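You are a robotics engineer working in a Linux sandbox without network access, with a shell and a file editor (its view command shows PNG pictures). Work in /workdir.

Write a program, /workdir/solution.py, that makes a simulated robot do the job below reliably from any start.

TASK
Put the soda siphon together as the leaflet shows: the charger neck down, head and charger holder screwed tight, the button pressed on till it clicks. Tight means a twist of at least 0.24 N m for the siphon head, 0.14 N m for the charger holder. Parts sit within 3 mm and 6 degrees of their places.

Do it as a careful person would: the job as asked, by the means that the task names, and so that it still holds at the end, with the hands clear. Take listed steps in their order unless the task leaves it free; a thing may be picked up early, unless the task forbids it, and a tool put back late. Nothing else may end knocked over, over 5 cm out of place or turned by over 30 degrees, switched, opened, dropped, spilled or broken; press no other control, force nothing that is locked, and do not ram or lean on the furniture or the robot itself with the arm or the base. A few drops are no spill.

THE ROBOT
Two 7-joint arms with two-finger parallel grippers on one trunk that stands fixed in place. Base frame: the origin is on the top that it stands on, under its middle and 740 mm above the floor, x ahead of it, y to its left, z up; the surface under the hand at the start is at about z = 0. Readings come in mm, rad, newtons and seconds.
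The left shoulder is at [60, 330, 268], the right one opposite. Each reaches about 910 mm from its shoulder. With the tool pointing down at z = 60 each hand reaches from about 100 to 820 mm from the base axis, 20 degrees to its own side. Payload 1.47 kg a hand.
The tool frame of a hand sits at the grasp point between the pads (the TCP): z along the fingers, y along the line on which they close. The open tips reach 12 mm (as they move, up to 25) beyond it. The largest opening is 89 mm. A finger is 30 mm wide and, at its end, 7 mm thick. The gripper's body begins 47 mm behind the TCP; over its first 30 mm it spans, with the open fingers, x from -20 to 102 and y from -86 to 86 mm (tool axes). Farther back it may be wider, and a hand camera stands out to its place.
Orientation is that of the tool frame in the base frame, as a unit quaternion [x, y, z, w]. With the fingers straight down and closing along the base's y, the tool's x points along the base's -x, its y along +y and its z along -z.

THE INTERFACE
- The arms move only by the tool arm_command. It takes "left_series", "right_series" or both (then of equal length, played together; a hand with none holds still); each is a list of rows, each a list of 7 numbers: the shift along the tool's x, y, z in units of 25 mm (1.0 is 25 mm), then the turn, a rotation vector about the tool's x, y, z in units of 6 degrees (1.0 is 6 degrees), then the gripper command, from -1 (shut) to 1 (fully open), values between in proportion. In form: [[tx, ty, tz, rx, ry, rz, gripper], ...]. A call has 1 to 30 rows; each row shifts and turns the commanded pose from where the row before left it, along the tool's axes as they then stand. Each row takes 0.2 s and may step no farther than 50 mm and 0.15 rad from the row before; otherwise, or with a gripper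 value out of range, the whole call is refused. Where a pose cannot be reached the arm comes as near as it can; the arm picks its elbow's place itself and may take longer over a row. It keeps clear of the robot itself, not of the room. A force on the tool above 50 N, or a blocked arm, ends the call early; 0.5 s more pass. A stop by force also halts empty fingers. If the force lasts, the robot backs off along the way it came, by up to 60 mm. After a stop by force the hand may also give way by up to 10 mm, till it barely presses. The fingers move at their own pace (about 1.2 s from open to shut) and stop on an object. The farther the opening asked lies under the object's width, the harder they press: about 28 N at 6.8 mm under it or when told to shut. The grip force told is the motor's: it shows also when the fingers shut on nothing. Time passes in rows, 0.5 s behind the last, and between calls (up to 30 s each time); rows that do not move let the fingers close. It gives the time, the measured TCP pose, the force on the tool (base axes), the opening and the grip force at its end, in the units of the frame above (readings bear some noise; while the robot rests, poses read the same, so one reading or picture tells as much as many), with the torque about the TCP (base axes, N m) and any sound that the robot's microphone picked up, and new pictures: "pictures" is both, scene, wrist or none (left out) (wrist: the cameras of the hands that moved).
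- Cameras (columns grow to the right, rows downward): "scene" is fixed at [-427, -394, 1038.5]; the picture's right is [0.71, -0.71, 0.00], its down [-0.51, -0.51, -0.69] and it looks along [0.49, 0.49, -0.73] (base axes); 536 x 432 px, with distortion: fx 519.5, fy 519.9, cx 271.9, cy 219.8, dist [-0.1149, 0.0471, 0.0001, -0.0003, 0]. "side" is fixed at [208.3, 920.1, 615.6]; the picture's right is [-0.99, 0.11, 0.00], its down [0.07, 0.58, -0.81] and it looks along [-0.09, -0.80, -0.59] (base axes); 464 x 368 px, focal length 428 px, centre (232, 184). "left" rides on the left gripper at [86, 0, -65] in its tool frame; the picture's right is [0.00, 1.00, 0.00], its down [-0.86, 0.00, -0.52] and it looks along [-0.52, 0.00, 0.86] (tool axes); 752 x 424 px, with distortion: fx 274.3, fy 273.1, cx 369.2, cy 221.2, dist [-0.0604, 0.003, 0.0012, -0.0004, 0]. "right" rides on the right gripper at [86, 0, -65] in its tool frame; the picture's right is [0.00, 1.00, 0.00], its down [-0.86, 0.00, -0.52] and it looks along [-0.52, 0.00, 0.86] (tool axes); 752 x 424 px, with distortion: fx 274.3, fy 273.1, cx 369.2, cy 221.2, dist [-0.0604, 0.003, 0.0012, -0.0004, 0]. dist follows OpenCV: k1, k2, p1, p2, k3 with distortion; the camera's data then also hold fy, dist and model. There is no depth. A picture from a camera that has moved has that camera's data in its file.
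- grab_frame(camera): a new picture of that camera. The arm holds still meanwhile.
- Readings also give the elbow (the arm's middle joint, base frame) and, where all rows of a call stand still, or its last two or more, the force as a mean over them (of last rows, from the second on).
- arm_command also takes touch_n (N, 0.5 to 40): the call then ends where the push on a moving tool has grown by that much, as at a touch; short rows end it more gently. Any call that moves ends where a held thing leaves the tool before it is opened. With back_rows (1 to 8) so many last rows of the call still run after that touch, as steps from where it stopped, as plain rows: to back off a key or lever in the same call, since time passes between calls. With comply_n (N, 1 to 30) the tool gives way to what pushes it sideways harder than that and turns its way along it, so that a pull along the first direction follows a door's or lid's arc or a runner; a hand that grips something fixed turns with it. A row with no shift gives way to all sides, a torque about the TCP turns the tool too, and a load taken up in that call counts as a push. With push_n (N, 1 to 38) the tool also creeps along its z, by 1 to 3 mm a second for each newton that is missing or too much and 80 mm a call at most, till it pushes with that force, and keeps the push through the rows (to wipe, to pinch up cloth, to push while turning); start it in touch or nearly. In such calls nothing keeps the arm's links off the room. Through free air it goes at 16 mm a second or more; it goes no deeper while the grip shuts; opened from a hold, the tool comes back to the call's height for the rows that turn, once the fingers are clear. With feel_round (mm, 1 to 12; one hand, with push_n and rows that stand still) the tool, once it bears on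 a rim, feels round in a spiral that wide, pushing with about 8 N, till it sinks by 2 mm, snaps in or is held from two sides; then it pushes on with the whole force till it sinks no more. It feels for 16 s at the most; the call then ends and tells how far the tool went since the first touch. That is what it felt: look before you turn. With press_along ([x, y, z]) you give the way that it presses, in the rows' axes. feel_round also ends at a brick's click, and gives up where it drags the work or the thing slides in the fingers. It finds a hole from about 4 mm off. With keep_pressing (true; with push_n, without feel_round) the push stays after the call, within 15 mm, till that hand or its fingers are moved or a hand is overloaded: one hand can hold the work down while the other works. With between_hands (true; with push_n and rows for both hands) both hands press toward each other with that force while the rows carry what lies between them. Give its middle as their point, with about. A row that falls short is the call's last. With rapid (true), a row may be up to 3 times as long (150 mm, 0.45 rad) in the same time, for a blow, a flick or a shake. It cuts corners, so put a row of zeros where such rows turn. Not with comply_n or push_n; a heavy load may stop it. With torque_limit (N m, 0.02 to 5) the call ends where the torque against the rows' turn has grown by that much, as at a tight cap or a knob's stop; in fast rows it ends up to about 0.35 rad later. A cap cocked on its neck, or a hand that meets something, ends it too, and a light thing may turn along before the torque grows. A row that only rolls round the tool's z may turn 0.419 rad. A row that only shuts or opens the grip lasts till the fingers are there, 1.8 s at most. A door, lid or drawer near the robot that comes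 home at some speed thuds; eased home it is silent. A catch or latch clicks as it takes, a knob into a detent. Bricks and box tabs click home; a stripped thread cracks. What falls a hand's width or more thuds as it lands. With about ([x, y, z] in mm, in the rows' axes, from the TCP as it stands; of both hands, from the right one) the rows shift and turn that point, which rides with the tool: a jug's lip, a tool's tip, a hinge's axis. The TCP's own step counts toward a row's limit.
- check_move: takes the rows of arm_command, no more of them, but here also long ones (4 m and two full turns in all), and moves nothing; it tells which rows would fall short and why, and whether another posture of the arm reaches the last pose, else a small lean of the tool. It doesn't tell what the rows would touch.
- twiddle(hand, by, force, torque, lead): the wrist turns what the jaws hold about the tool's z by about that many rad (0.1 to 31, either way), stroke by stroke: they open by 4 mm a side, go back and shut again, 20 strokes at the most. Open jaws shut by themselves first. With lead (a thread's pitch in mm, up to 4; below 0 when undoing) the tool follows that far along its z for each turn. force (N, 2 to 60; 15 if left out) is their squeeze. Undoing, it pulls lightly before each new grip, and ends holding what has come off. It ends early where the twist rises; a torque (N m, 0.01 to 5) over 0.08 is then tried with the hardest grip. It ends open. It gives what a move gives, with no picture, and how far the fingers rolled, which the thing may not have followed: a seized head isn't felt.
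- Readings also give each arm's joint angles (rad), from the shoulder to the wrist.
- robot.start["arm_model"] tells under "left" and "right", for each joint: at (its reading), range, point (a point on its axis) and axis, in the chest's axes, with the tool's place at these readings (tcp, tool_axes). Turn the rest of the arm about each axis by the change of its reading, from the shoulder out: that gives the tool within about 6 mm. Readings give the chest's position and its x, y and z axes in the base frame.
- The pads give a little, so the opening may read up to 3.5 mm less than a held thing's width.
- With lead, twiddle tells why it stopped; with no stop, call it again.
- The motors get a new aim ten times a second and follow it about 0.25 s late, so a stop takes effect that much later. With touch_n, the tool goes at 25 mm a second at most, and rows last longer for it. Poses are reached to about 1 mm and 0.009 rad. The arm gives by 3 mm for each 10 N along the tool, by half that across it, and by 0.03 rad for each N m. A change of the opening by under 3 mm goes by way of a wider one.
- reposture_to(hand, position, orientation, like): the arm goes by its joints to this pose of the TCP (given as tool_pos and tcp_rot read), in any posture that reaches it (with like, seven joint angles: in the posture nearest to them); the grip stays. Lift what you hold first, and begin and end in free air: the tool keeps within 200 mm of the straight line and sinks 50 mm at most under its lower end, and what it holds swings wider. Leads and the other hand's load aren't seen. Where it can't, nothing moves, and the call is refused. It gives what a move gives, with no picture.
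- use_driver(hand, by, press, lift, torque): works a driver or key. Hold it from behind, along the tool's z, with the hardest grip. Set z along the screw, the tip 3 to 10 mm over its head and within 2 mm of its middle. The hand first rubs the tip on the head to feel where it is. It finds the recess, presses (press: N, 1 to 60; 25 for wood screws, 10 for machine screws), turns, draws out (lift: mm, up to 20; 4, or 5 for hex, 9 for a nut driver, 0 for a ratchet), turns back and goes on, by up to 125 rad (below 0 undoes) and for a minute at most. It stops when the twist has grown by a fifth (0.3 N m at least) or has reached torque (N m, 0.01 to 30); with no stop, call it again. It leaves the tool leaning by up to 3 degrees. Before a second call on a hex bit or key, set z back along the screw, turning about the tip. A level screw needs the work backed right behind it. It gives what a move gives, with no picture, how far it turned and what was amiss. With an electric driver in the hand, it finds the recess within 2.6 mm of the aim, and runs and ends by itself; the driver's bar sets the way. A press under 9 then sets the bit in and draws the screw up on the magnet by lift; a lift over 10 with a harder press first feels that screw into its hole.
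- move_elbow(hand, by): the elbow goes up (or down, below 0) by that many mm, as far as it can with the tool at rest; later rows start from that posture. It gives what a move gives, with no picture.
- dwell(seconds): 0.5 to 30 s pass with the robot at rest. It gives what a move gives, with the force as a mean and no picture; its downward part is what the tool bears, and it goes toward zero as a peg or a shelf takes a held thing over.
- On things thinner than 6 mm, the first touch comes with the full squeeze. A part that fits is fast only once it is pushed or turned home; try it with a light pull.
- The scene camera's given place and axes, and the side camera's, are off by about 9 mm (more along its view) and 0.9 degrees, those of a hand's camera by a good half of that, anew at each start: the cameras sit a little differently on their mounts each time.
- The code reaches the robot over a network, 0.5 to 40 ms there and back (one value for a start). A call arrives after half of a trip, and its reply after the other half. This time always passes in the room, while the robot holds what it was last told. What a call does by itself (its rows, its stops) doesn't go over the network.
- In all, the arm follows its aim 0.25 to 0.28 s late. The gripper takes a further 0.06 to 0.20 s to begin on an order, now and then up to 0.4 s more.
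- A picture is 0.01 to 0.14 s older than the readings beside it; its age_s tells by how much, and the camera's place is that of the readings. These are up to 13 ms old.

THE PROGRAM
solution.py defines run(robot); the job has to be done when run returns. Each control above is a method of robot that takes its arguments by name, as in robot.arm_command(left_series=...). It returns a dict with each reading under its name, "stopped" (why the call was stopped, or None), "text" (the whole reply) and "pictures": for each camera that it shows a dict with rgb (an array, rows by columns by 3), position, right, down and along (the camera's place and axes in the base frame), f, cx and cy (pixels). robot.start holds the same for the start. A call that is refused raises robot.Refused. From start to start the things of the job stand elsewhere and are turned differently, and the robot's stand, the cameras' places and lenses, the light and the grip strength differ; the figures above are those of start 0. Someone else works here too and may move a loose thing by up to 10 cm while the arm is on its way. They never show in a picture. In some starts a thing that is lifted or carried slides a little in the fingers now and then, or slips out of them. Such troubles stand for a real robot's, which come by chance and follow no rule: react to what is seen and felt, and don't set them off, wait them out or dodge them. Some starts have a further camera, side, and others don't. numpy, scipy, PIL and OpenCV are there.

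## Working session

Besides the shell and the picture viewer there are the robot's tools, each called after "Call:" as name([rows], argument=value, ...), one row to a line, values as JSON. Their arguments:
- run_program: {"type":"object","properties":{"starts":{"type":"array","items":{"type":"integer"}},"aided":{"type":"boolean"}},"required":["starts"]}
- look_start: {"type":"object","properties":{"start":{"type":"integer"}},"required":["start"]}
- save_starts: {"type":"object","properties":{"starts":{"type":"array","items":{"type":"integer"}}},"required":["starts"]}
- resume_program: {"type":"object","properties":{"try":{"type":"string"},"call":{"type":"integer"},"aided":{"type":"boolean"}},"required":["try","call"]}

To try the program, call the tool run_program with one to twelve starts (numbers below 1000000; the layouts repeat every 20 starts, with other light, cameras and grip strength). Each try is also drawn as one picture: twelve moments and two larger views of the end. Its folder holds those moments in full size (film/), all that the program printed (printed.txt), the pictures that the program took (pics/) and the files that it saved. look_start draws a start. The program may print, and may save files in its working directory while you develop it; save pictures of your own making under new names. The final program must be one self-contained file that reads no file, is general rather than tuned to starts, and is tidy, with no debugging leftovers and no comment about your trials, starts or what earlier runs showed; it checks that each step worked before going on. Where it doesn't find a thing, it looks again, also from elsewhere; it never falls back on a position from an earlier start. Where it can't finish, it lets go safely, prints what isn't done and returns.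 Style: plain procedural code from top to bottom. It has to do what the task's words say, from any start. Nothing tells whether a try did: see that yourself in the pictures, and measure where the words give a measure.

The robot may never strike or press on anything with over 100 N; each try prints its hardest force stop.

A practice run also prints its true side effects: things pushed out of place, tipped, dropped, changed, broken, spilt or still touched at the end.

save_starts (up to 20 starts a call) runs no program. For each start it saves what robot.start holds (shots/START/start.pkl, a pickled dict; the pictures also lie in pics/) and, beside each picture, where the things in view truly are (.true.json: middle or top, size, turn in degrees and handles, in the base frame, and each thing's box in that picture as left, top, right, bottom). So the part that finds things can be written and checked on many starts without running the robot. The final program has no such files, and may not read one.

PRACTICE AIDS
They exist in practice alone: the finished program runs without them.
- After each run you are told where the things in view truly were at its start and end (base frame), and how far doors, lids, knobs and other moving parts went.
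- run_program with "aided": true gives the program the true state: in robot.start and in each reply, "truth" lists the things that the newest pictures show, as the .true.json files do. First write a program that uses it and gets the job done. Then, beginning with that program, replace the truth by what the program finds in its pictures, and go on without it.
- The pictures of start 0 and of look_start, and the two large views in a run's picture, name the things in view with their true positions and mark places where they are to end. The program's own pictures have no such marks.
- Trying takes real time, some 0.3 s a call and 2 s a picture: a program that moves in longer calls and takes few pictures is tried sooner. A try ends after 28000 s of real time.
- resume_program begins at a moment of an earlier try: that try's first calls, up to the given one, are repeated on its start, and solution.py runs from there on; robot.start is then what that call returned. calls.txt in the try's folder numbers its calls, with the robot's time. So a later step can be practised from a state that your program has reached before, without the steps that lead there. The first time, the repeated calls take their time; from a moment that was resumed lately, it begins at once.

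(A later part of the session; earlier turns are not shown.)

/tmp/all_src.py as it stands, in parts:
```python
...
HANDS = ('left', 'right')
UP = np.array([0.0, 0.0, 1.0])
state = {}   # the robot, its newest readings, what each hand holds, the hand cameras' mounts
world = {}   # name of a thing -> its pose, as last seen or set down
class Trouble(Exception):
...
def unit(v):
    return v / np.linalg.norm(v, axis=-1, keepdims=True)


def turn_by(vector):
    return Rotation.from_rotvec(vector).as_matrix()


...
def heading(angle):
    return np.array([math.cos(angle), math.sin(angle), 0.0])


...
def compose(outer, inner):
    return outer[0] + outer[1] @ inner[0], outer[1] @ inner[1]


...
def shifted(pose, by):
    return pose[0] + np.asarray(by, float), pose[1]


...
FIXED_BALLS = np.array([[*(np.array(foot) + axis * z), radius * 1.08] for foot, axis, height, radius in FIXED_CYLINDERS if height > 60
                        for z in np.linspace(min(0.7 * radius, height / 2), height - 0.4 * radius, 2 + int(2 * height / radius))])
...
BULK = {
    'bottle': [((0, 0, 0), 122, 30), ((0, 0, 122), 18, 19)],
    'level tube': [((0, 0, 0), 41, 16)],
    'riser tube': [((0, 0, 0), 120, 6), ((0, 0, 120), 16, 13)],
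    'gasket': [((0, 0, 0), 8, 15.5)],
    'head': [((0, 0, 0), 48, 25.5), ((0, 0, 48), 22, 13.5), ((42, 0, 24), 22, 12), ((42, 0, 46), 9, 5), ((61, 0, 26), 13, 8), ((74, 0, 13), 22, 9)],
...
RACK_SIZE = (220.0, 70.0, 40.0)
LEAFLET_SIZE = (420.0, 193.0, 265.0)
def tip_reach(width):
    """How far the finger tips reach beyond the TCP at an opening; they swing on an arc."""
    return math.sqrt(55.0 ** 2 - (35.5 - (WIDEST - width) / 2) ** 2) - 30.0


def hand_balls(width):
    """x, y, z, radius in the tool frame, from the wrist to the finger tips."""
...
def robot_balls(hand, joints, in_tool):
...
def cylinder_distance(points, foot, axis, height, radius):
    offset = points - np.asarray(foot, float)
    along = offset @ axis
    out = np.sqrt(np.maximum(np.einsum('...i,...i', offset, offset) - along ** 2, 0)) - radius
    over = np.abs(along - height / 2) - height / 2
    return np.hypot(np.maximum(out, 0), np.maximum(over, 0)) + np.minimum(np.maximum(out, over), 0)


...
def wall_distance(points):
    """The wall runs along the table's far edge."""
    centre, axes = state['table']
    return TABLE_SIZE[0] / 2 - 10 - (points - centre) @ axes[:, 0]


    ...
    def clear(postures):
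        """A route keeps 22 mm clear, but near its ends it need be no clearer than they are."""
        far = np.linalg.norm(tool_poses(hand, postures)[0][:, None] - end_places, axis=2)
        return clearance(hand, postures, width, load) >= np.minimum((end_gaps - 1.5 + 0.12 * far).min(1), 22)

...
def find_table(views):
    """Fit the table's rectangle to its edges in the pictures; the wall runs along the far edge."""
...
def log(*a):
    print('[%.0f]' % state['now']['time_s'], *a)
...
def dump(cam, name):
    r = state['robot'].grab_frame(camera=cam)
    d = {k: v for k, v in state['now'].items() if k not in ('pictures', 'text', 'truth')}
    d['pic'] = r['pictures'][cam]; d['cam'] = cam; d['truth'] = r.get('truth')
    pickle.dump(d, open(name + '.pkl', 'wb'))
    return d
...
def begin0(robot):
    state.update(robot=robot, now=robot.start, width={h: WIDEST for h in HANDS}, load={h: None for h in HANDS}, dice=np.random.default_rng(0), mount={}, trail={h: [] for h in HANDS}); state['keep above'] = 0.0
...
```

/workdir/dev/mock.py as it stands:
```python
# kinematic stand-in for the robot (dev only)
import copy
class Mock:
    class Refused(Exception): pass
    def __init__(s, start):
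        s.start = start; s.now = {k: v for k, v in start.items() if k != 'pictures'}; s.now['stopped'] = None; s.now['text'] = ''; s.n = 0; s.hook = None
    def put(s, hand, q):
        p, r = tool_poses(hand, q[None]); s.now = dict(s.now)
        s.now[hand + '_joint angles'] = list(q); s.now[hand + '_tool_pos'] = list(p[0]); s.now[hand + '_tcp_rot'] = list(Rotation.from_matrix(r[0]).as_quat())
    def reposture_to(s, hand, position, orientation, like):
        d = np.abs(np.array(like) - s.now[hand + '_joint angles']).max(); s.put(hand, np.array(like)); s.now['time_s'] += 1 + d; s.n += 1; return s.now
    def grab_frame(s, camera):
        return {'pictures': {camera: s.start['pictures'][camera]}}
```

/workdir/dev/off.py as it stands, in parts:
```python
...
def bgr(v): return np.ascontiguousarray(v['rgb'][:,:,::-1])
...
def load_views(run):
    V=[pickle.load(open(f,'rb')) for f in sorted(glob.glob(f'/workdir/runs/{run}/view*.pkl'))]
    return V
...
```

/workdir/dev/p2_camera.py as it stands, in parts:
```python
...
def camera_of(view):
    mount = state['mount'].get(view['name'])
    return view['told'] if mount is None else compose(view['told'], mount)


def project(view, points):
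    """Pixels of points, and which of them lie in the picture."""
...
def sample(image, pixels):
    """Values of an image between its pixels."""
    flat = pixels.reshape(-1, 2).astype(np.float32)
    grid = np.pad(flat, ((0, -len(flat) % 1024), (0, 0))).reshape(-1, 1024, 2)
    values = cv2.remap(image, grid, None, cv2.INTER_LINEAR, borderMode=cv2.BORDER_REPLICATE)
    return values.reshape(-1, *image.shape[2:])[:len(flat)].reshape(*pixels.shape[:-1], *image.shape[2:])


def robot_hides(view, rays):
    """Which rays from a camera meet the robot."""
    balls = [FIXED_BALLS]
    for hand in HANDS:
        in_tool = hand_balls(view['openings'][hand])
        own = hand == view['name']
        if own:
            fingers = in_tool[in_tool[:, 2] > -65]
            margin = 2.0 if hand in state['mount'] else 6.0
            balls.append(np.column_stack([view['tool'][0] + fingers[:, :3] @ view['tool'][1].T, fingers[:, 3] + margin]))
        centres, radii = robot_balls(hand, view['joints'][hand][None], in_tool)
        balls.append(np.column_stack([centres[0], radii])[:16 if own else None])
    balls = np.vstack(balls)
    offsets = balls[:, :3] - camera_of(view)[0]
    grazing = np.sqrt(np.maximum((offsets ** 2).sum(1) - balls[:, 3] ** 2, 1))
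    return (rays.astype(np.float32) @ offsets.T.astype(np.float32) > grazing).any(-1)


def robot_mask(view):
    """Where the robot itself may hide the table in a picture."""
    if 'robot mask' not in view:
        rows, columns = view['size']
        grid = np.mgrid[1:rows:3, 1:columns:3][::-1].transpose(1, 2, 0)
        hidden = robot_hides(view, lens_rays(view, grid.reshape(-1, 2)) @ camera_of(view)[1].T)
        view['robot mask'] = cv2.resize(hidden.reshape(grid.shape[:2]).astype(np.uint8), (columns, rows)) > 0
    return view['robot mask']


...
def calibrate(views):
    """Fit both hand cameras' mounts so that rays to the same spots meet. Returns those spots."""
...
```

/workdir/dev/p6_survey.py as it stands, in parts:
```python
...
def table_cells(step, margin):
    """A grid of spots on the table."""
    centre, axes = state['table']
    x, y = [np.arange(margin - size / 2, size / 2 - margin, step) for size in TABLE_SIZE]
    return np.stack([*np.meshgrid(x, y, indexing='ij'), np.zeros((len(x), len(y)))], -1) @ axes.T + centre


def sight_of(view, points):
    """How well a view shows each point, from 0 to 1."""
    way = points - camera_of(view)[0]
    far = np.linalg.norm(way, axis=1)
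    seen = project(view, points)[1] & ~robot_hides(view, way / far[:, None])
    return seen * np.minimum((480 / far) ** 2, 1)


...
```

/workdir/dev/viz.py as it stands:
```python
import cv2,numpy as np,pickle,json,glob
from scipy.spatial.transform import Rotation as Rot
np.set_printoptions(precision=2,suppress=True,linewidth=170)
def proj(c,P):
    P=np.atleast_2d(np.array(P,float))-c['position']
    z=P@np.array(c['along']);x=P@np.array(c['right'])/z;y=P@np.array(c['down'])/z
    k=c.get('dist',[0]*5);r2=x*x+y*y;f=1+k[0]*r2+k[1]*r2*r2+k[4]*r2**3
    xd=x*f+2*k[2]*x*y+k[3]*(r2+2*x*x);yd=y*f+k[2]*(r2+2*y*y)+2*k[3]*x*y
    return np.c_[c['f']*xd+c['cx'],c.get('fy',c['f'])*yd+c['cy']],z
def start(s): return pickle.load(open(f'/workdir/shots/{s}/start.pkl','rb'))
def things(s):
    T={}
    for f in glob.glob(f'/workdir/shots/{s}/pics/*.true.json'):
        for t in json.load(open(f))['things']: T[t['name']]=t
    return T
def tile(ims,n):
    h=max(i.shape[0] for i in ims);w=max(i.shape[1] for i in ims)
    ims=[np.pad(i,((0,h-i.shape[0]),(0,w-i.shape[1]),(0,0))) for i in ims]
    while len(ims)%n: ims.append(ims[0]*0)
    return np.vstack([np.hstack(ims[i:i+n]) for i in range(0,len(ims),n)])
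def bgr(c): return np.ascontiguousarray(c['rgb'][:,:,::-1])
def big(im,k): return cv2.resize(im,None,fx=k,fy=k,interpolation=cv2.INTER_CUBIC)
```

View /workdir/v/a.png

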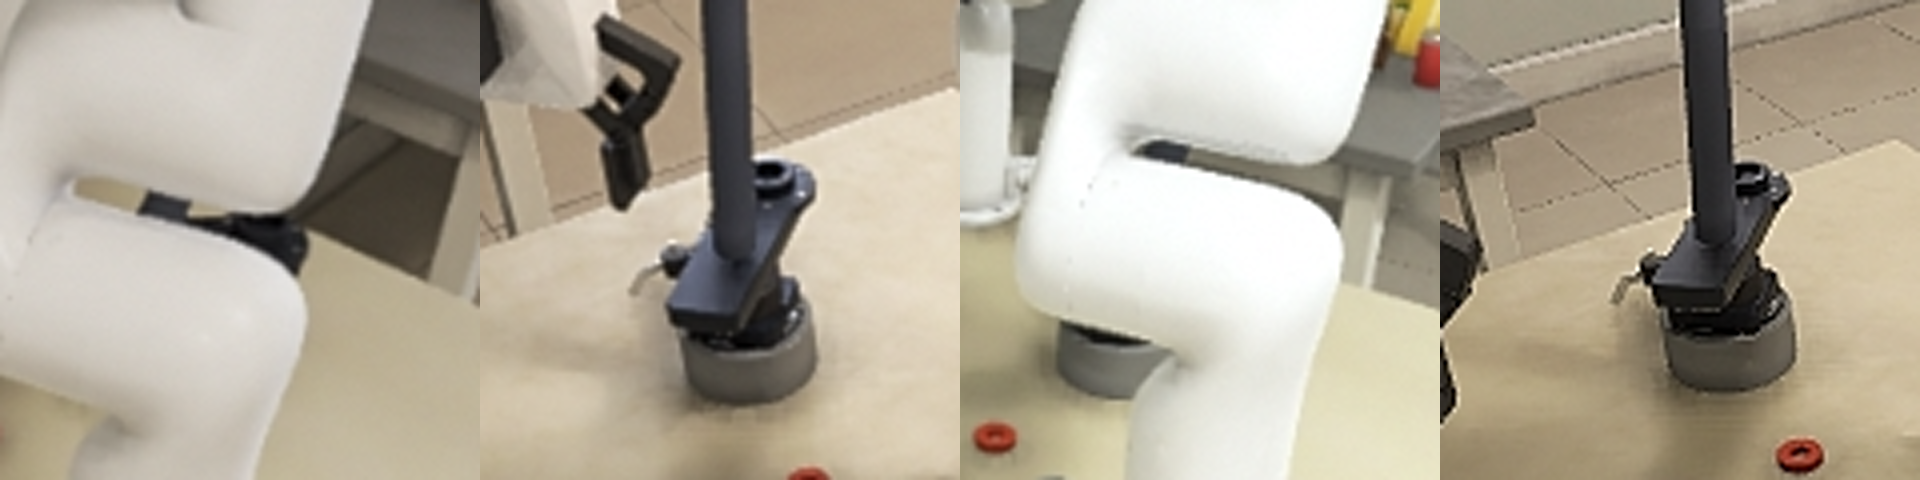

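```bash
cd /workdir && cat > dev/p4_shapes.py <<'E'


# ---------------------------------------------------------------- what the things look like

PAINTS = {'table': (185, 175, 135), 'red': (200, 60, 45), 'dark red': (95, 28, 18), 'yellow': (225, 185, 45),
          'gold': (150, 105, 25), 'teal': (35, 110, 95), 'dark teal': (8, 35, 32), 'black': (40, 40, 42),
          'wood': (180, 120, 65), 'white': (225, 225, 222), 'cream': (190, 185, 165), 'grey': (175, 175, 175),
          'hole': (85, 82, 75), 'chrome': (140, 138, 125)}
PAINT_NAMES = list(PAINTS)


def turned(*outline, foot=(0, 0, 0), axis=UP):
    """A turned solid. Its outline lists radius, height and the paint up to the next corner."""
    corners = np.array([corner[:2] for corner in outline], float)
    for i in range(1, len(corners)):
        if abs(corners[i, 1] - corners[i - 1, 1]) < 0.02:
            corners[i, 1] += 0.03
    axes = Rotation.align_vectors([axis], [UP])[0].as_matrix()
    return {'pose': (np.array(foot, float), axes), 'corners': corners,
            'paints': np.array([PAINT_NAMES.index(corner[2]) for corner in outline[:-1]])}


def rod(start, end, radius, paint):
    way = np.subtract(end, start, dtype=float)
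    length = np.linalg.norm(way)
    return turned((0, 0, paint), (radius, 0, paint), (radius, length, paint), (0, length), foot=start, axis=way / length)


def block(middle, size, paint, axes=np.eye(3)):
    return {'pose': (np.array(middle, float), axes), 'half': np.array(size) / 2, 'paint': PAINT_NAMES.index(paint)}


LEAFLET_SLOPE = math.atan2(LEAFLET_SIZE[2], LEAFLET_SIZE[1])
SHAPES = {
    'bottle': [turned((0, 0, 'black'), (29, 0, 'black'), (30.3, 2, 'black'), (30.3, 9, 'teal'), (30, 100, 'teal'),
                      (29.5, 105, 'teal'), (28, 111, 'teal'), (25, 116, 'teal'), (20, 122, 'teal'), (17, 126, 'teal'),
                      (17.3, 136, 'teal'), (16.2, 140, 'teal'), (13, 140, 'dark teal'), (13, 20, 'dark teal'), (0, 20))],
    'level tube': [turned((8.3, 0, 'cream'), (11, 0, 'cream'), (12, 2, 'cream'), (12, 32, 'cream'), (16.5, 32, 'cream'),
                          (16.5, 41, 'white'), (8.3, 41, 'hole'), (8.3, 0))],
    'riser tube': [turned((0, 0, 'grey'), (4, 0, 'grey'), (4, 120, 'grey'), (12.7, 120, 'grey'), (12.7, 123, 'grey'),
                          (6, 123, 'grey'), (6, 134, 'grey'), (5, 136, 'grey'), (2, 136, 'hole'), (2, 100, 'hole'), (0, 100))],
    'gasket': [turned((7, 0, 'red'), (16, 0, 'red'), (16, 8, 'red'), (7, 8, 'dark red'), (7, 0))],
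    'head': [turned((0, 22, 'black'), (18, 22, 'black'), (18, 0, 'black'), (25.5, 0, 'black'), (25.5, 39, 'black'),
                    (23.8, 45, 'black'), (22.5, 46, 'black'), (13, 46, 'chrome'), (13, 63, 'chrome'), (12, 70, 'chrome'),
                    (10.5, 70, 'hole'), (10.5, 46, 'hole'), (0, 46)),
             rod((42, 0, 24), (42, 0, 46), 11.5, 'black'), rod((20, 0, 33), (42, 0, 33), 9, 'black'),
             rod((42, 0, 46), (42, 0, 55), 4, 'chrome'),
             rod((50, 0, 33), (70, 0, 31), 4, 'chrome'), rod((69, 0, 32), (79, 0, 14), 4, 'chrome')],
    'button': [turned((0, 9, 'yellow'), (4.5, 9, 'yellow'), (4.5, 0, 'yellow'), (9.4, 0, 'yellow'), (9.4, 13, 'yellow'),
                      (8, 15, 'yellow'), (0, 15))],
    'charger': [turned((0, 0, 'gold'), (4, 0, 'gold'), (4, 7, 'gold'), (5.2, 9.5, 'gold'), (8.8, 16, 'gold'), (8.8, 56, 'gold'),
                       (7.6, 60, 'gold'), (4.5, 63.3, 'gold'), (0, 64.3))],
    'holder': [turned((0, 66, 'hole'), (13.5, 66, 'hole'), (13.5, 0, 'chrome'), (18, 0, 'chrome'), (18.2, 35, 'black'),
                      (18.2, 60, 'chrome'), (18, 65, 'chrome'), (16.5, 70, 'chrome'), (14, 72, 'chrome'), (0, 72))],
    'rack': [block((0, 0, 20), RACK_SIZE, 'wood'), rod((0, 0, 40), (0, 0, 75), 7.5, 'chrome')],
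    'leaflet': [block((0, 0, LEAFLET_SIZE[2] / 2), (LEAFLET_SIZE[0], math.hypot(*LEAFLET_SIZE[1:]), 2), 'white',
                      turn_by([LEAFLET_SLOPE, 0, 0]))],
}


def solids_of(name, pose):
    return [dict(solid, pose=compose(pose, solid['pose'])) for solid in SHAPES[name]]


def finger_solids(view):
    width = view['openings'][view['name']]
    pads = [block((0, side * (width / 2 + 6), tip_reach(width) - 28), (30, 12, 56), 'black') for side in (-1, 1)]
    return [dict(pad, pose=compose(view['tool'], pad['pose'])) for pad in pads]


def cast_on(solid, origin, rays):
    """How far rays go till they meet a solid, and the paint and the normal there."""
    place, rot = solid['pose']
    start, ways = (origin - place) @ rot, rays @ rot
    if 'half' in solid:
        ways = np.where(np.abs(ways) < 1e-9, 1e-9, ways)
        enter, leave = [(side * np.sign(ways) * solid['half'] - start) / ways for side in (-1, 1)]
        far = np.where((enter.max(1) < leave.min(1)) & (enter.max(1) > 0), enter.max(1), np.inf)
        return far, np.full(len(rays), solid['paint']), -np.sign(ways) * np.eye(3)[enter.argmax(1)] @ rot.T
    (radii, heights), (widening, rise) = solid['corners'][:-1].T, np.diff(solid['corners'], axis=0).T
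    at_start, growth = radii + (start[2] - heights) * widening / rise, ways[:, 2:] * widening / rise
    a = (ways[:, :2] ** 2).sum(1, keepdims=True) - growth ** 2
    b = (ways[:, :2] @ start[:2])[:, None] - at_start * growth
    square = b * b - a * (start[:2] @ start[:2] - at_start ** 2)
    fars = (-b - np.sign(rise) * np.sqrt(np.maximum(square, 0))) / np.where(a == 0, 1e-12, a)
    share = (start[2] + fars * ways[:, 2:] - heights) / rise
    fars[(square < 0) | (share < 0) | (share > 1) | (fars < 0)] = np.inf
    piece, far = fars.argmin(1), fars.min(1)
    outward = unit((start + np.minimum(far, 1e4)[:, None] * ways) * [1, 1, 0] + 1e-9)
    return far, solid['paints'][piece], unit(outward * rise[piece, None] - UP * widening[piece, None]) @ rot.T


def cast(solids, origin, rays):
    """What rays meet first: one of the solids, or the table."""
    hits = [(-origin[2] / np.minimum(rays[:, 2], -1e-3), np.zeros(len(rays), int), np.tile(UP, (len(rays), 1)))]
    hits += [cast_on(solid, origin, rays) for solid in solids]
    first = np.argmin([hit[0] for hit in hits], 0), np.arange(len(rays))
    return [np.array(values)[first] for values in zip(*hits)]


def edges_of(solid, origin, spacing):
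    """Spots where a solid may show an edge to a camera, and the edge's direction at each."""
    place, rot = solid['pose']
    spots, directions, lines = [], [], []
    if 'half' in solid:
        for along, a, b in np.ndindex(3, 2, 2):
            lines.append([np.roll([end, 2 * a - 1, 2 * b - 1], along) * solid['half'] for end in (-1, 1)])
    else:
        eye, corners = (origin - place) @ rot, solid['corners']
        for radius, height in corners[corners[:, 0] > 0]:
            count = max(int(2 * math.pi * radius / spacing), 6)
            angles = (np.arange(count) + 0.5) * 2 * math.pi / count + math.atan2(eye[1], eye[0])
            ring = np.column_stack([np.cos(angles), np.sin(angles), np.zeros(count)])
            spots.append(radius * ring + UP * height)
            directions.append(np.cross(UP, ring))
        for (r0, z0), (r1, z1) in zip(corners, corners[1:]):
            cosine = (r0 + (eye[2] - z0) * (r1 - r0) / (z1 - z0)) / (math.hypot(*eye[:2]) + 1e-9)
            for side in (-1, 1) if z1 > z0 and abs(cosine) < 1 else ():
                out = heading(math.atan2(eye[1], eye[0]) + side * math.acos(cosine))
                lines.append([r0 * out + UP * z0, r1 * out + UP * z1])
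    for start, end in lines:
        count = round(np.linalg.norm(np.cross(end - start, unit(start - (origin - place) @ rot))) / spacing)
        spots.append(start + np.outer((np.arange(count) + 0.5) / max(count, 1), end - start))
        directions.append(np.tile(unit(end - start), (count, 1)))
    return np.vstack(spots) @ rot.T + place, np.vstack(directions) @ rot.T
E
cat > dev/p5_fit.py <<'E'


# ---------------------------------------------------------------- fitting a thing's outline to pictures

# from logarithms of red, green and blue to lightness, redness and yellowness
TINTS = np.array([[0.2, 0.2, 0.2], [1.0, -1.0, 0.0], [0.4, 0.4, -0.8]], np.float32)
DARK = 25.0
PAINT_TINTS = np.log(np.array(list(PAINTS.values())) + DARK) @ TINTS.T


def slopes_of(view, blur):
    """How the tints change along a picture's rows and columns, strong and weak edges made more alike."""
    if blur not in view:
        smooth = cv2.GaussianBlur(view['rgb'].astype(np.float32), (0, 0), blur)
        tints = cv2.transform(np.log(smooth + DARK), TINTS)
        slopes = [cv2.Scharr(tints, -1, 1, 0) / 32, cv2.Scharr(tints, -1, 0, 1) / 32]
        energy = cv2.GaussianBlur((slopes[0] ** 2 + slopes[1] ** 2).sum(-1), (0, 0), 1.5 + 1.5 * blur)
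        view[blur] = [slope / np.sqrt(2.5 * energy + (0.02 / (1 + blur)) ** 2)[..., None] for slope in slopes]
    return view[blur]


def middle_of(name, pose):
    return pose[0] + pose[1][:, 2] * HEIGHT[name] / 2


def outline(view, name, pose, around):
    """The edges that a thing at a pose would show in a view, among other things; None if hardly any."""
    origin, middle = camera_of(view)[0], middle_of(name, pose)
    pixel = np.linalg.norm(middle - origin) / view['lens'][0, 0]
    own = solids_of(name, pose)
    spacing = max(2.5 * pixel, HEIGHT[name] / 50, 0.02 * max(solid.get('half', [0])[0] for solid in own))
    spots, directions = map(np.vstack, zip(*[edges_of(solid, origin, spacing) for solid in own]))
    inside = project(view, spots)[1]
    if inside.sum() < 12:
        return None
    spots, directions = spots[inside], directions[inside]
    solids = own + (finger_solids(view) if view['name'] in HANDS else [])
    for other, other_pose in around.items():
        off_sight = np.linalg.norm(np.cross(middle_of(other, other_pose) - origin, unit(middle - origin)))
        if other != name and off_sight < SPAN[name] + SPAN[other]:
            solids += solids_of(other, other_pose)
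    far = np.linalg.norm(spots - origin, axis=1)
    rays = (spots - origin) / far[:, None]
    across = np.cross(rays, directions)
    weights = np.linalg.norm(across, axis=1)
    across = unit(across + 1e-9)
    both = unit(np.vstack([rays + side * across / view['lens'][0, 0] for side in (-1, 1)]))
    fars, paints, normals = [values.reshape(2, len(spots), *values.shape[1:]) for values in cast(solids, origin, both)]
    shown = (fars.max(0) > far - 1 - 2 * pixel) & (fars.min(0) > far - 8 - 4 * pixel) & (fars.min(0) < far + 8 + 4 * pixel)
    shown &= (paints[0] != paints[1]) | (np.linalg.norm(normals[0] - normals[1], axis=1) > 0.8)
    shown &= ~robot_hides(view, rays, fingers=False)
    if shown.sum() < 8:
        return None
    spots, directions, across, paints = spots[shown], directions[shown], across[shown], paints[:, shown]
    pixels = project(view, spots)[0]
    normal = unit(project(view, spots + 0.1 * directions)[0] - pixels + 1e-9) @ [[0, 1], [-1, 0]]
    normal *= np.sign(((project(view, spots + across)[0] - pixels) * normal).sum(1, keepdims=True))
    change = PAINT_TINTS[paints[1]] - PAINT_TINTS[paints[0]]
    mirror = (paints == PAINT_NAMES.index('chrome')).any(0) & (paints != PAINT_NAMES.index('black')).all(0)
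    sure = np.minimum(np.linalg.norm(change, axis=1) / 0.3, 1) * np.where(mirror, 0.2, 0.75)
    weights = weights[shown] * (0.3 + sure) * np.minimum(spacing / (2.5 * pixel), 1.5)
    return {'view': view, 'spots': spots, 'pixels': pixels, 'normal': normal.astype(np.float32), 'weights': weights,
            'change': (unit(change + 1e-9) * sure[:, None]).astype(np.float32), 'unsure': (1 - sure).astype(np.float32)}


def edge_match(edges, pixels, blur):
    """How well the picture shows each edge at these pixels: up to about 1."""
    by_column, by_row = [sample(slope, pixels) for slope in slopes_of(edges['view'], blur)]
    u, v = edges['normal'][:, :1], edges['normal'][:, 1:]
    across, along = u * by_column + v * by_row, u * by_row - v * by_column
    clean = np.sqrt(np.einsum('...i,...i', across, across)) - np.sqrt(np.einsum('...i,...i', along, along))
    return np.einsum('...i,...i', across, edges['change']) + edges['unsure'] * clean


def moved(name, pose, step):
    """A pose after a shift and a turn about the thing's middle."""
    middle, turn = middle_of(name, pose), turn_by(step[3:])
    return middle + step[:3] + turn @ (pose[0] - middle), turn @ pose[1]


def fit_pose(name, views, guess, doubts, around=None, blurs=(2.0, 0.7, 0.7)):
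    """Fit a thing's outline to the views. Each row of doubts is a shift and turn by which the guess may be off.

    Returns the pose, how well the edges match there (0 to about 0.8), and how much edge was in view."""
    around = world if around is None else around
    doubts = np.array(doubts, float)
    best, spread = np.zeros(len(doubts)), np.eye(len(doubts))
    for stage, blur in enumerate(blurs):
        pose, start = moved(name, guess, best @ doubts), best
        outlines = [edges for edges in (outline(view, name, pose, around) for view in views) if edges]
        if not outlines:
            return guess, 0.0, 0.0
        for edges in outlines:
            shifts = doubts[:, None, :3] + np.cross(doubts[:, None, 3:], edges['spots'] - middle_of(name, pose))
            edges['drift'] = (project(edges['view'], edges['spots'] + 0.05 * shifts)[0] - edges['pixels']) / 0.05
        drift = np.hstack([edges['drift'].reshape(len(doubts), -1) for edges in outlines])
        if stage:
            spread = np.linalg.inv(np.eye(len(doubts)) + drift @ drift.T / drift.shape[1] / blurs[stage - 1] ** 2)
        for round_ in range(len(doubts) + 1):
            count = 100 * len(doubts) if stage == round_ == 0 else 25 * len(doubts)
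            tries = np.vstack([best, state['dice'].multivariate_normal(best, spread, count)])
            scores = sum(edge_match(edges, edges['pixels'] + np.tensordot(tries - start, edges['drift'], 1), blur) @ edges['weights']
                         for edges in outlines)
            order = np.argsort(0.5 * (tries ** 2).sum(1) - scores / 5)
            elite = tries[order[:3 * len(doubts)]]
            best, match = elite[0], scores[order[0]]
            spread = 0.1 * spread + 1.2 * (elite - best).T @ (elite - best) / len(elite)
    amount = sum(edges['weights'].sum() for edges in outlines)
    return moved(name, guess, best @ doubts), match / amount, amount


def level_doubts(shift, turn=0.0):
    """The doubts of a thing that stands on a level."""
    return [[shift, 0, 0, 0, 0, 0], [0, shift, 0, 0, 0, 0]] + ([[0, 0, 0, 0, 0, turn]] if turn else [])
E
python - <<'E'
s=open('/workdir/dev/p4_shapes.py').read()
s=s.replace("""

def solids_of(""","""HEIGHT = {name: max(foot[2] + height for foot, height, _ in bulk) for name, bulk in BULK.items()} | {'leaflet': LEAFLET_SIZE[2]}
SPAN = {name: height / 2 + 15 for name, height in HEIGHT.items()} | {'head': 85, 'rack': 120, 'leaflet': 270}


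def solids_of(""",1)
open('/workdir/dev/p4_shapes.py','w').write(s)
s=open('/workdir/dev/p2_camera.py').read()
s=s.replace("def robot_hides(view, rays):","def robot_hides(view, rays, fingers=True):").replace("""        if own:
            fingers = in_tool[in_tool[:, 2] > -65]
""","""        if own and fingers:
            near = in_tool[in_tool[:, 2] > -65]
""").replace("fingers[:, :3] @ view['tool'][1].T, fingers[:, 3] + margin","near[:, :3] @ view['tool'][1].T, near[:, 3] + margin")
a=s.index('def robot_hides'); b=s.index('def robot_mask')
s=s[:a]+'''def robot_hides(view, rays, fingers=True):
    """Which rays from a camera meet the robot, with or without the fingers of the camera's own hand."""
    if 'balls' not in view:
        view['balls'] = [FIXED_BALLS]
        for hand in HANDS:
            centres, radii = robot_balls(hand, view['joints'][hand][None], hand_balls(view['openings'][hand]))
            view['balls'].append(np.column_stack([centres[0], radii])[:16 if hand == view['name'] else None])
    balls = np.vstack(view['balls'])
    if fingers and view['name'] in HANDS:
        own = hand_balls(view['openings'][view['name']])[8:]
        own = own[own[:, 2] > -65] + [0, 0, 0, 2.0 if view['name'] in state['mount'] else 6.0]
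        balls = np.vstack([balls, np.column_stack([view['tool'][0] + own[:, :3] @ view['tool'][1].T, own[:, 3]])])
    offsets = balls[:, :3] - camera_of(view)[0]
    grazing = np.sqrt(np.maximum((offsets ** 2).sum(1) - balls[:, 3] ** 2, 1))
    return (rays.astype(np.float32) @ offsets.T.astype(np.float32) > grazing).any(-1)


'''+s[b:]
open('/workdir/dev/p2_camera.py','w').write(s)
E
cat >> dev/off.py <<'E'
def load_run(run, quiet=True):
    s=int(run.split('start')[1]); V=load_views(run)
    st=viz.start(s) if s<40 else viz.start(s%20)
    state.clear(); world.clear(); begin0(Mock(st)); state['save']=False
    for v in V:
        if v['name'] in HANDS: state.setdefault(v['name']+' view',v)
    c=f'/tmp/cal_{run}.pkl'
    if os.path.exists(c): state['mount'],state['points'],state['table']=pickle.load(open(c,'rb'))
    else:
        S=[v for v in V if v['tag'] in ('start','survey')]; find_table(S[:4])
        state['points']=calibrate([v for v in S if v['name'] in HANDS]); pickle.dump((state['mount'],state['points'],state['table']),open(c,'wb'))
    T={}
    for v in V[::-1]: T.update(v['truth'])
    if 'riser tube' in T: T.setdefault('rack',(T['riser tube'][0]*[1,1,0],T['riser tube'][1]))
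    return V,T
def draw_fit(v,name,pose,around,k=4,size=110):
    e=outline(v,name,pose,around); c=project(v,middle_of(name,pose))[0]
    x0,y0=int(c[0])-size//2,int(c[1])-size//2
    im=cv2.warpAffine(bgr(v),np.array([[k,0,(-x0+.5)*k-.5],[0,k,(-y0+.5)*k-.5]]),(size*k,size*k),flags=cv2.INTER_CUBIC)
    if e:
        m=edge_match(e,e['pixels'],0.7)
        for p,q in zip(e['pixels'],m): cv2.circle(im,(int(((p[0]-x0+.5)*k-.5)*16),int(((p[1]-y0+.5)*k-.5)*16)),16,(0,255,0) if q>.4 else (255,255,0) if q>.1 else (255,0,255),-1,cv2.LINE_AA,4)
    return im
E
cat > /tmp/t10.py <<'E'
import sys,time; sys.path.insert(0,'/workdir/dev')
from off import *
ims=[]
for run in sys.argv[1:]:
    V,T=load_run(run)
    for v in V:
        n=v['tag']
        if n in SHAPES:
            g=shifted(T[n],[3,-2,0]); t=time.time()
            p,m,a=fit_pose(n,[v],g,level_doubts(4,.1*(n=='head')),T)
            print(run[4:],v['name'][0],n,(p[0]-T[n][0])[:2],'%.2f %.0f %.2fs'%(m,a,time.time()-t))
            sz=200 if n in('bottle','head','riser tube') else 100
            ims.append(draw_fit(v,n,p,T,400//sz,sz))
cv2.imwrite('/workdir/v/a.png',tile(ims,4))
E
cd /tmp; python t10.py 019_start33 019_start26
```

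```text
[0] calibration 3085 1299 median miss 0.20407482103519975 [ 1.32 -1.27 -1.17 -0.51  0.19  0.22 -2.13  2.31 -5.76  0.27  0.77  0.17] [0.22 0.26 0.32 0.03 0.02 0.02 0.29 0.3  0.32 0.03 0.03 0.02]
start33 l bottle [ 0.65 -0.78] 0.61 199 0.12s
start33 r level tube [-0.4  -0.65] 0.77 107 0.13s
start33 l riser tube [-0.14 -0.45] 0.69 71 0.11s
start33 r gasket [ 0.03 -0.52] 0.63 127 0.11s
start33 l head [0.6  0.28] 0.62 226 0.24s
start33 r button [-0.62 -1.02] 0.79 60 0.11s
start33 l charger [0.05 0.17] 0.64 54 0.12s
start33 l holder [-0.66 -0.41] 0.59 115 0.13s
[0] calibration 3439 1410 median miss 0.21223871872973982 [-4.24  0.07  9.37  0.38 -0.4   0.67 -2.54  1.94  4.62  0.06 -0.36 -0.41] [0.17 0.27 0.27 0.03 0.02 0.01 0.17 0.18 0.24 0.03 0.02 0.02]
start26 l bottle [-0.06  0.49] 0.64 178 0.14s
start26 l level tube [ 0.76 -0.08] 0.76 114 0.10s
start26 l riser tube [0.15 0.44] 0.65 69 0.12s
start26 l head [-0.48  0.16] 0.60 231 0.26s
start26 l button [ 0.56 -0.04] 0.76 63 0.12s
start26 r charger [ 0.87 -1.05] 0.82 51 0.10s
start26 r holder [ 0.09 -0.32] 0.63 97 0.10s
```

View /workdir/v/a.png

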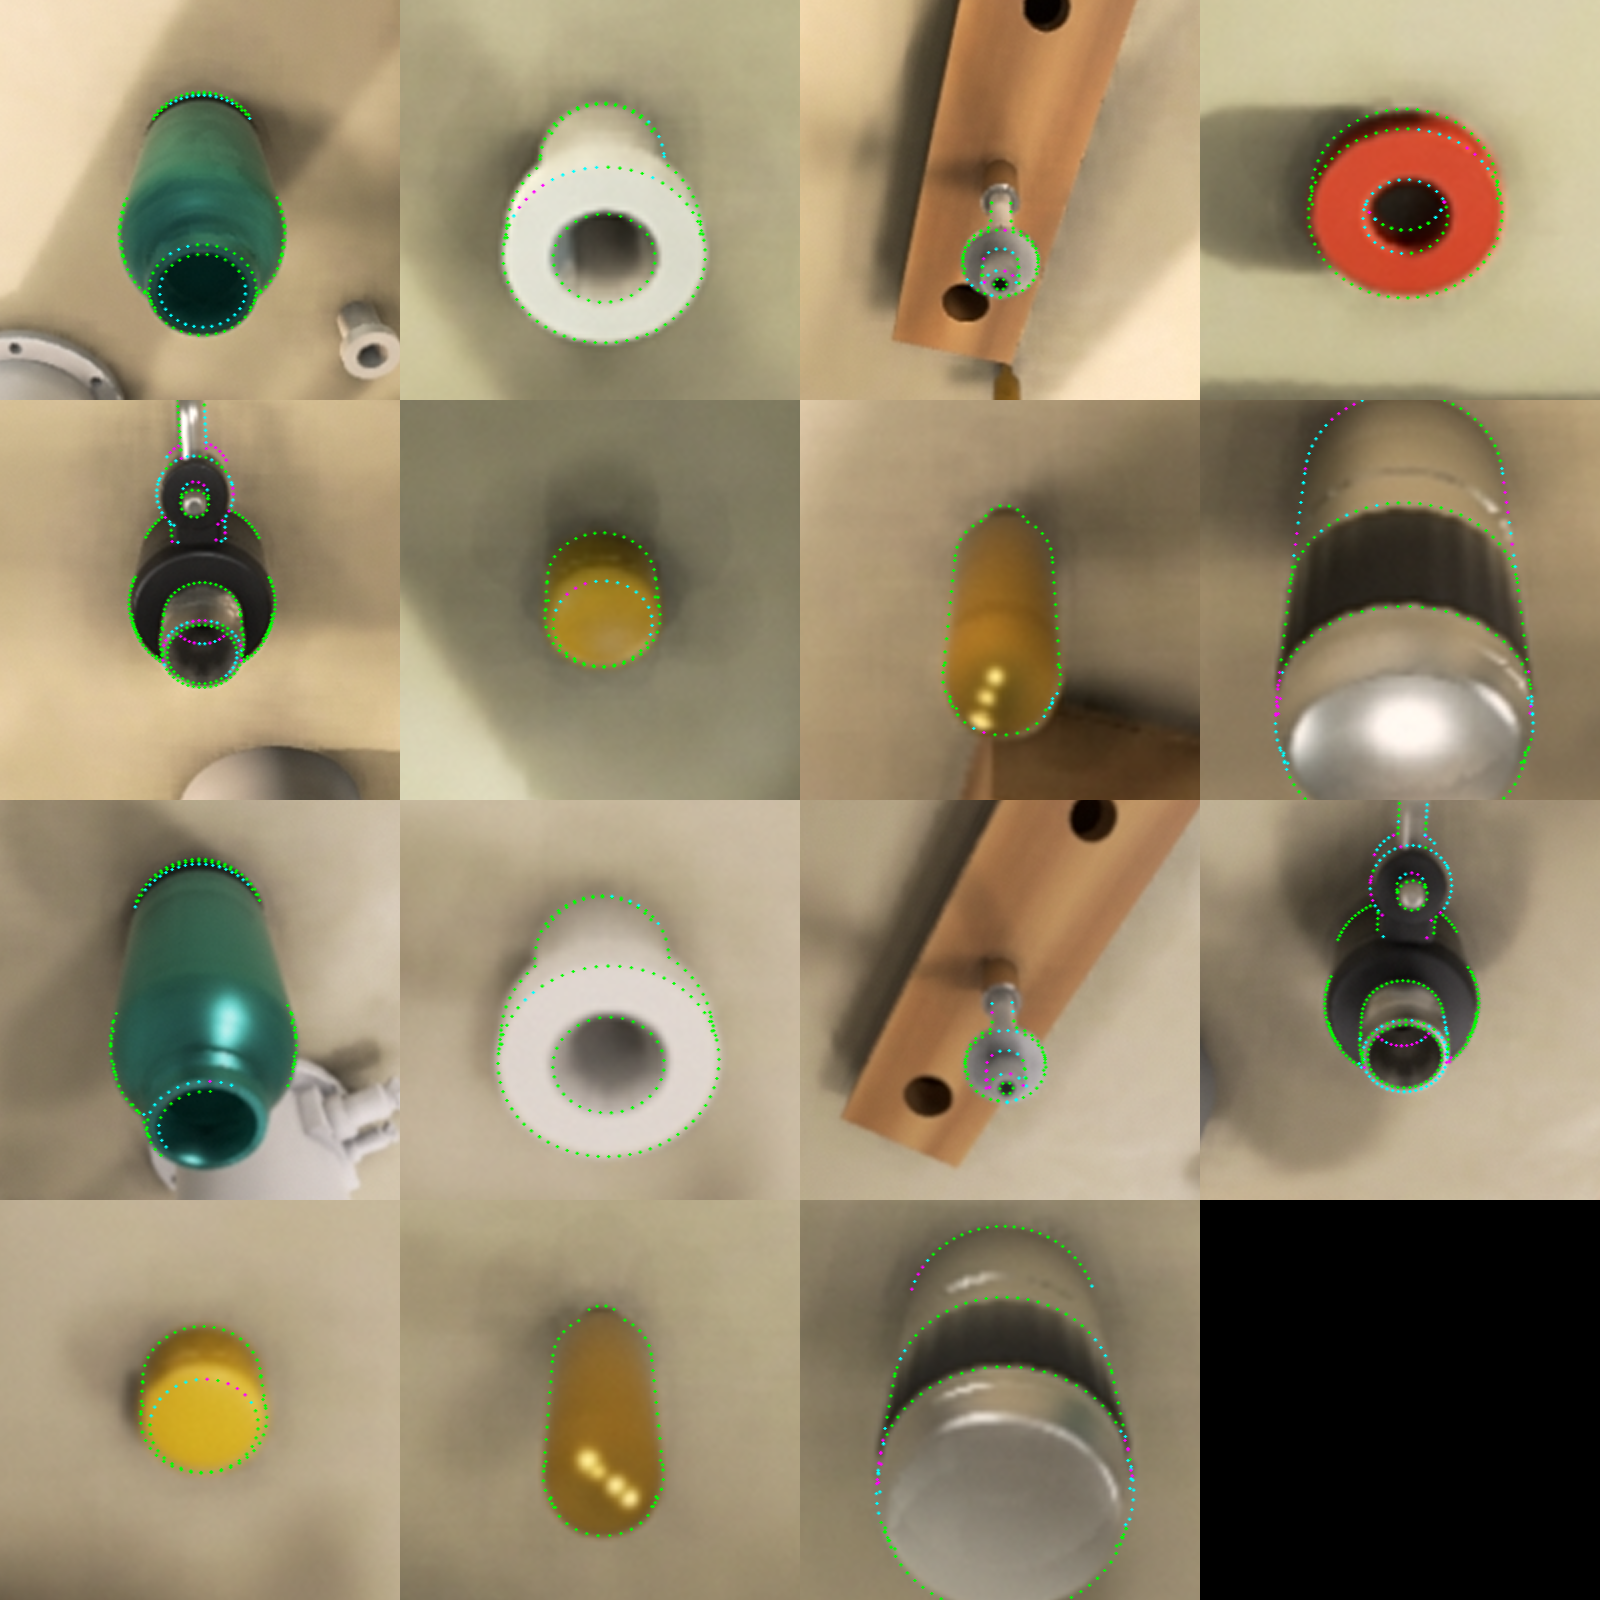

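```bash
cd /workdir && python - <<'E'
s=open('dev/p5_fit.py').read()
s=s.replace("""    shown = (fars.max(0) > far - 1 - 2 * pixel) & (fars.min(0) > far - 8 - 4 * pixel) & (fars.min(0) < far + 8 + 4 * pixel)
""","""    shown = (fars.max(0) > far - 1 - 2 * pixel) & (np.abs(fars.min(0) - far) * weights < 8 + 4 * pixel)
""").replace("~robot_hides(view, rays, fingers=False)","~robot_hides(view, rays, far, fingers=False)")
open('dev/p5_fit.py','w').write(s)
s=open('dev/p2_camera.py').read()
s=s.replace('''def robot_hides(view, rays, fingers=True):
    """Which rays from a camera meet the robot, with''','''def robot_hides(view, rays, far, fingers=True):
    """Which rays from a camera meet the robot within their length, with''')
s=s.replace("""    return (rays.astype(np.float32) @ offsets.T.astype(np.float32) > grazing).any(-1)
""","""    along = rays.astype(np.float32) @ offsets.T.astype(np.float32)
    return ((along > grazing.astype(np.float32)) & (along < np.reshape(far, (-1, 1)))).any(-1)
""").replace("@ camera_of(view)[1].T)\n        view['robot mask']","@ camera_of(view)[1].T, np.inf)\n        view['robot mask']")
open('dev/p2_camera.py','w').write(s)
s=open('dev/p6_survey.py').read().replace("way / far[:, None])","way / far[:, None], far)")
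open('dev/p6_survey.py','w').write(s)
E
cat > /tmp/t11.py <<'E'
import sys,time; sys.path.insert(0,'/workdir/dev')
from off import *
PR={'bottle':[(0,0,60)],'level tube':[(12,0,41),(-12,0,41),(0,12,41),(0,-12,41)],'riser tube':[(9,0,123),(-9,0,123)],'gasket':[(11,0,8),(-11,0,8),(0,11,8),(0,-11,8)],'head':[(0,0,15)],'button':[(0,0,14)],'charger':[(0,0,35)],'holder':[(0,0,72)],'rack':[(40,0,40),(-40,0,40)]}
D={n:[] for n in list(PR)+['table']}
for run in sys.argv[1:]:
    V,T=load_run(run)
    for v in V:
        if v['tag']!='survey': continue
        t=np.log(cv2.GaussianBlur(v['rgb'].astype(np.float32),(0,0),.8)+DARK)@TINTS.T
        cells=table_cells(20,20).reshape(-1,3); cells=cells[(sight_of(v,cells)>0.2)&(wall_distance(cells)>380)]
        if len(cells)<20: continue
        tt=sample(t,project(v,cells)[0]); med=np.median(tt,0); D['table']+=list(tt[::10]-med)
        for n,P in PR.items():
            if n not in T: continue
            P=np.array(P,float)@T[n][1].T+T[n][0]; ok=sight_of(v,P)>0.3
            if ok.any(): D[n]+=list(sample(t,project(v,P[ok])[0])-med)
    print(run,med,PAINT_TINTS[0])
for n,d in D.items(): print('%-11s'%n,len(d),*np.percentile(d,[10,50,90],axis=0).T)
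for n,t in zip(PAINTS,PAINT_TINTS): print(n,t-PAINT_TINTS[0],end='; ')
E
cd /tmp; python t11.py 019_start33 019_start26 019_start22 019_start23
```

```text
019_start33 [3.22 0.03 0.15] [3.14 0.05 0.2 ]
019_start26 [3.18 0.07 0.16] [3.14 0.05 0.2 ]
[0] calibration 2815 1105 median miss 0.19528781134883977 [ 0.27 -1.89  6.15 -0.33 -0.15  0.06  2.56 -2.27 -7.05  0.1   0.27 -0.26] [0.19 0.23 0.23 0.02 0.02 0.02 0.35 0.47 0.29 0.05 0.04 0.04]
019_start22 [3.15 0.06 0.14] [3.14 0.05 0.2 ]
[0] calibration 2860 1094 median miss 0.28039621743319404 [ 3.99  5.23  8.63  0.32  0.13  0.1   2.39 -3.01  2.67  0.63  0.15  0.21] [0.39 0.39 0.42 0.05 0.04 0.03 0.24 0.23 0.22 0.03 0.02 0.03]
019_start23 [3.13 0.1  0.16] [3.14 0.05 0.2 ]
bottle      35 [-0.51 -0.46 -0.39] [-0.63 -0.59 -0.58] [-0.28 -0.23 -0.2 ]
level tube  151 [0.03 0.09 0.13] [-0.04 -0.03 -0.02] [-0.12 -0.1  -0.08]
riser tube  63 [-0.16 -0.04  0.02] [-0.06 -0.04 -0.03] [-0.14 -0.12 -0.09]
gasket      155 [-0.36 -0.3  -0.24] [0.47 0.7  0.77] [0.21 0.34 0.41]
head        29 [-0.83 -0.71 -0.6 ] [-0.06 -0.03 -0.01] [-0.16 -0.1  -0.04]
button      38 [-0.29 -0.14 -0.04] [0.07 0.11 0.17] [0.35 0.6  0.76]
charger     33 [-0.44 -0.4  -0.31] [0.17 0.21 0.22] [0.53 0.58 0.61]
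holder      32 [-0.18  0.01  0.2 ] [-0.08 -0.03 -0.01] [-0.16 -0.1  -0.06]
rack        64 [-0.2  -0.14 -0.09] [0.15 0.18 0.21] [0.14 0.22 0.28]
table       4320 [-0.25 -0.    0.09] [-0.02 -0.    0.02] [-0.05 -0.    0.04]
table [0. 0. 0.]; red [-0.32  0.92  0.35]; dark red [-0.64  0.77  0.3 ]; yellow [-0.12  0.13  0.75]; gold [-0.36  0.25  0.69]; teal [-0.39 -0.86 -0.43]; dark teal [-0.82 -0.65 -0.4 ]; black [-0.63 -0.05 -0.22]; wood [-0.18  0.3   0.32]; white [ 0.17 -0.05 -0.19]; cream [ 0.05 -0.03 -0.11]; grey [ 0.03 -0.05 -0.2 ]; hole [-0.35 -0.02 -0.13]; chrome [-0.1  -0.04 -0.13]; 
```

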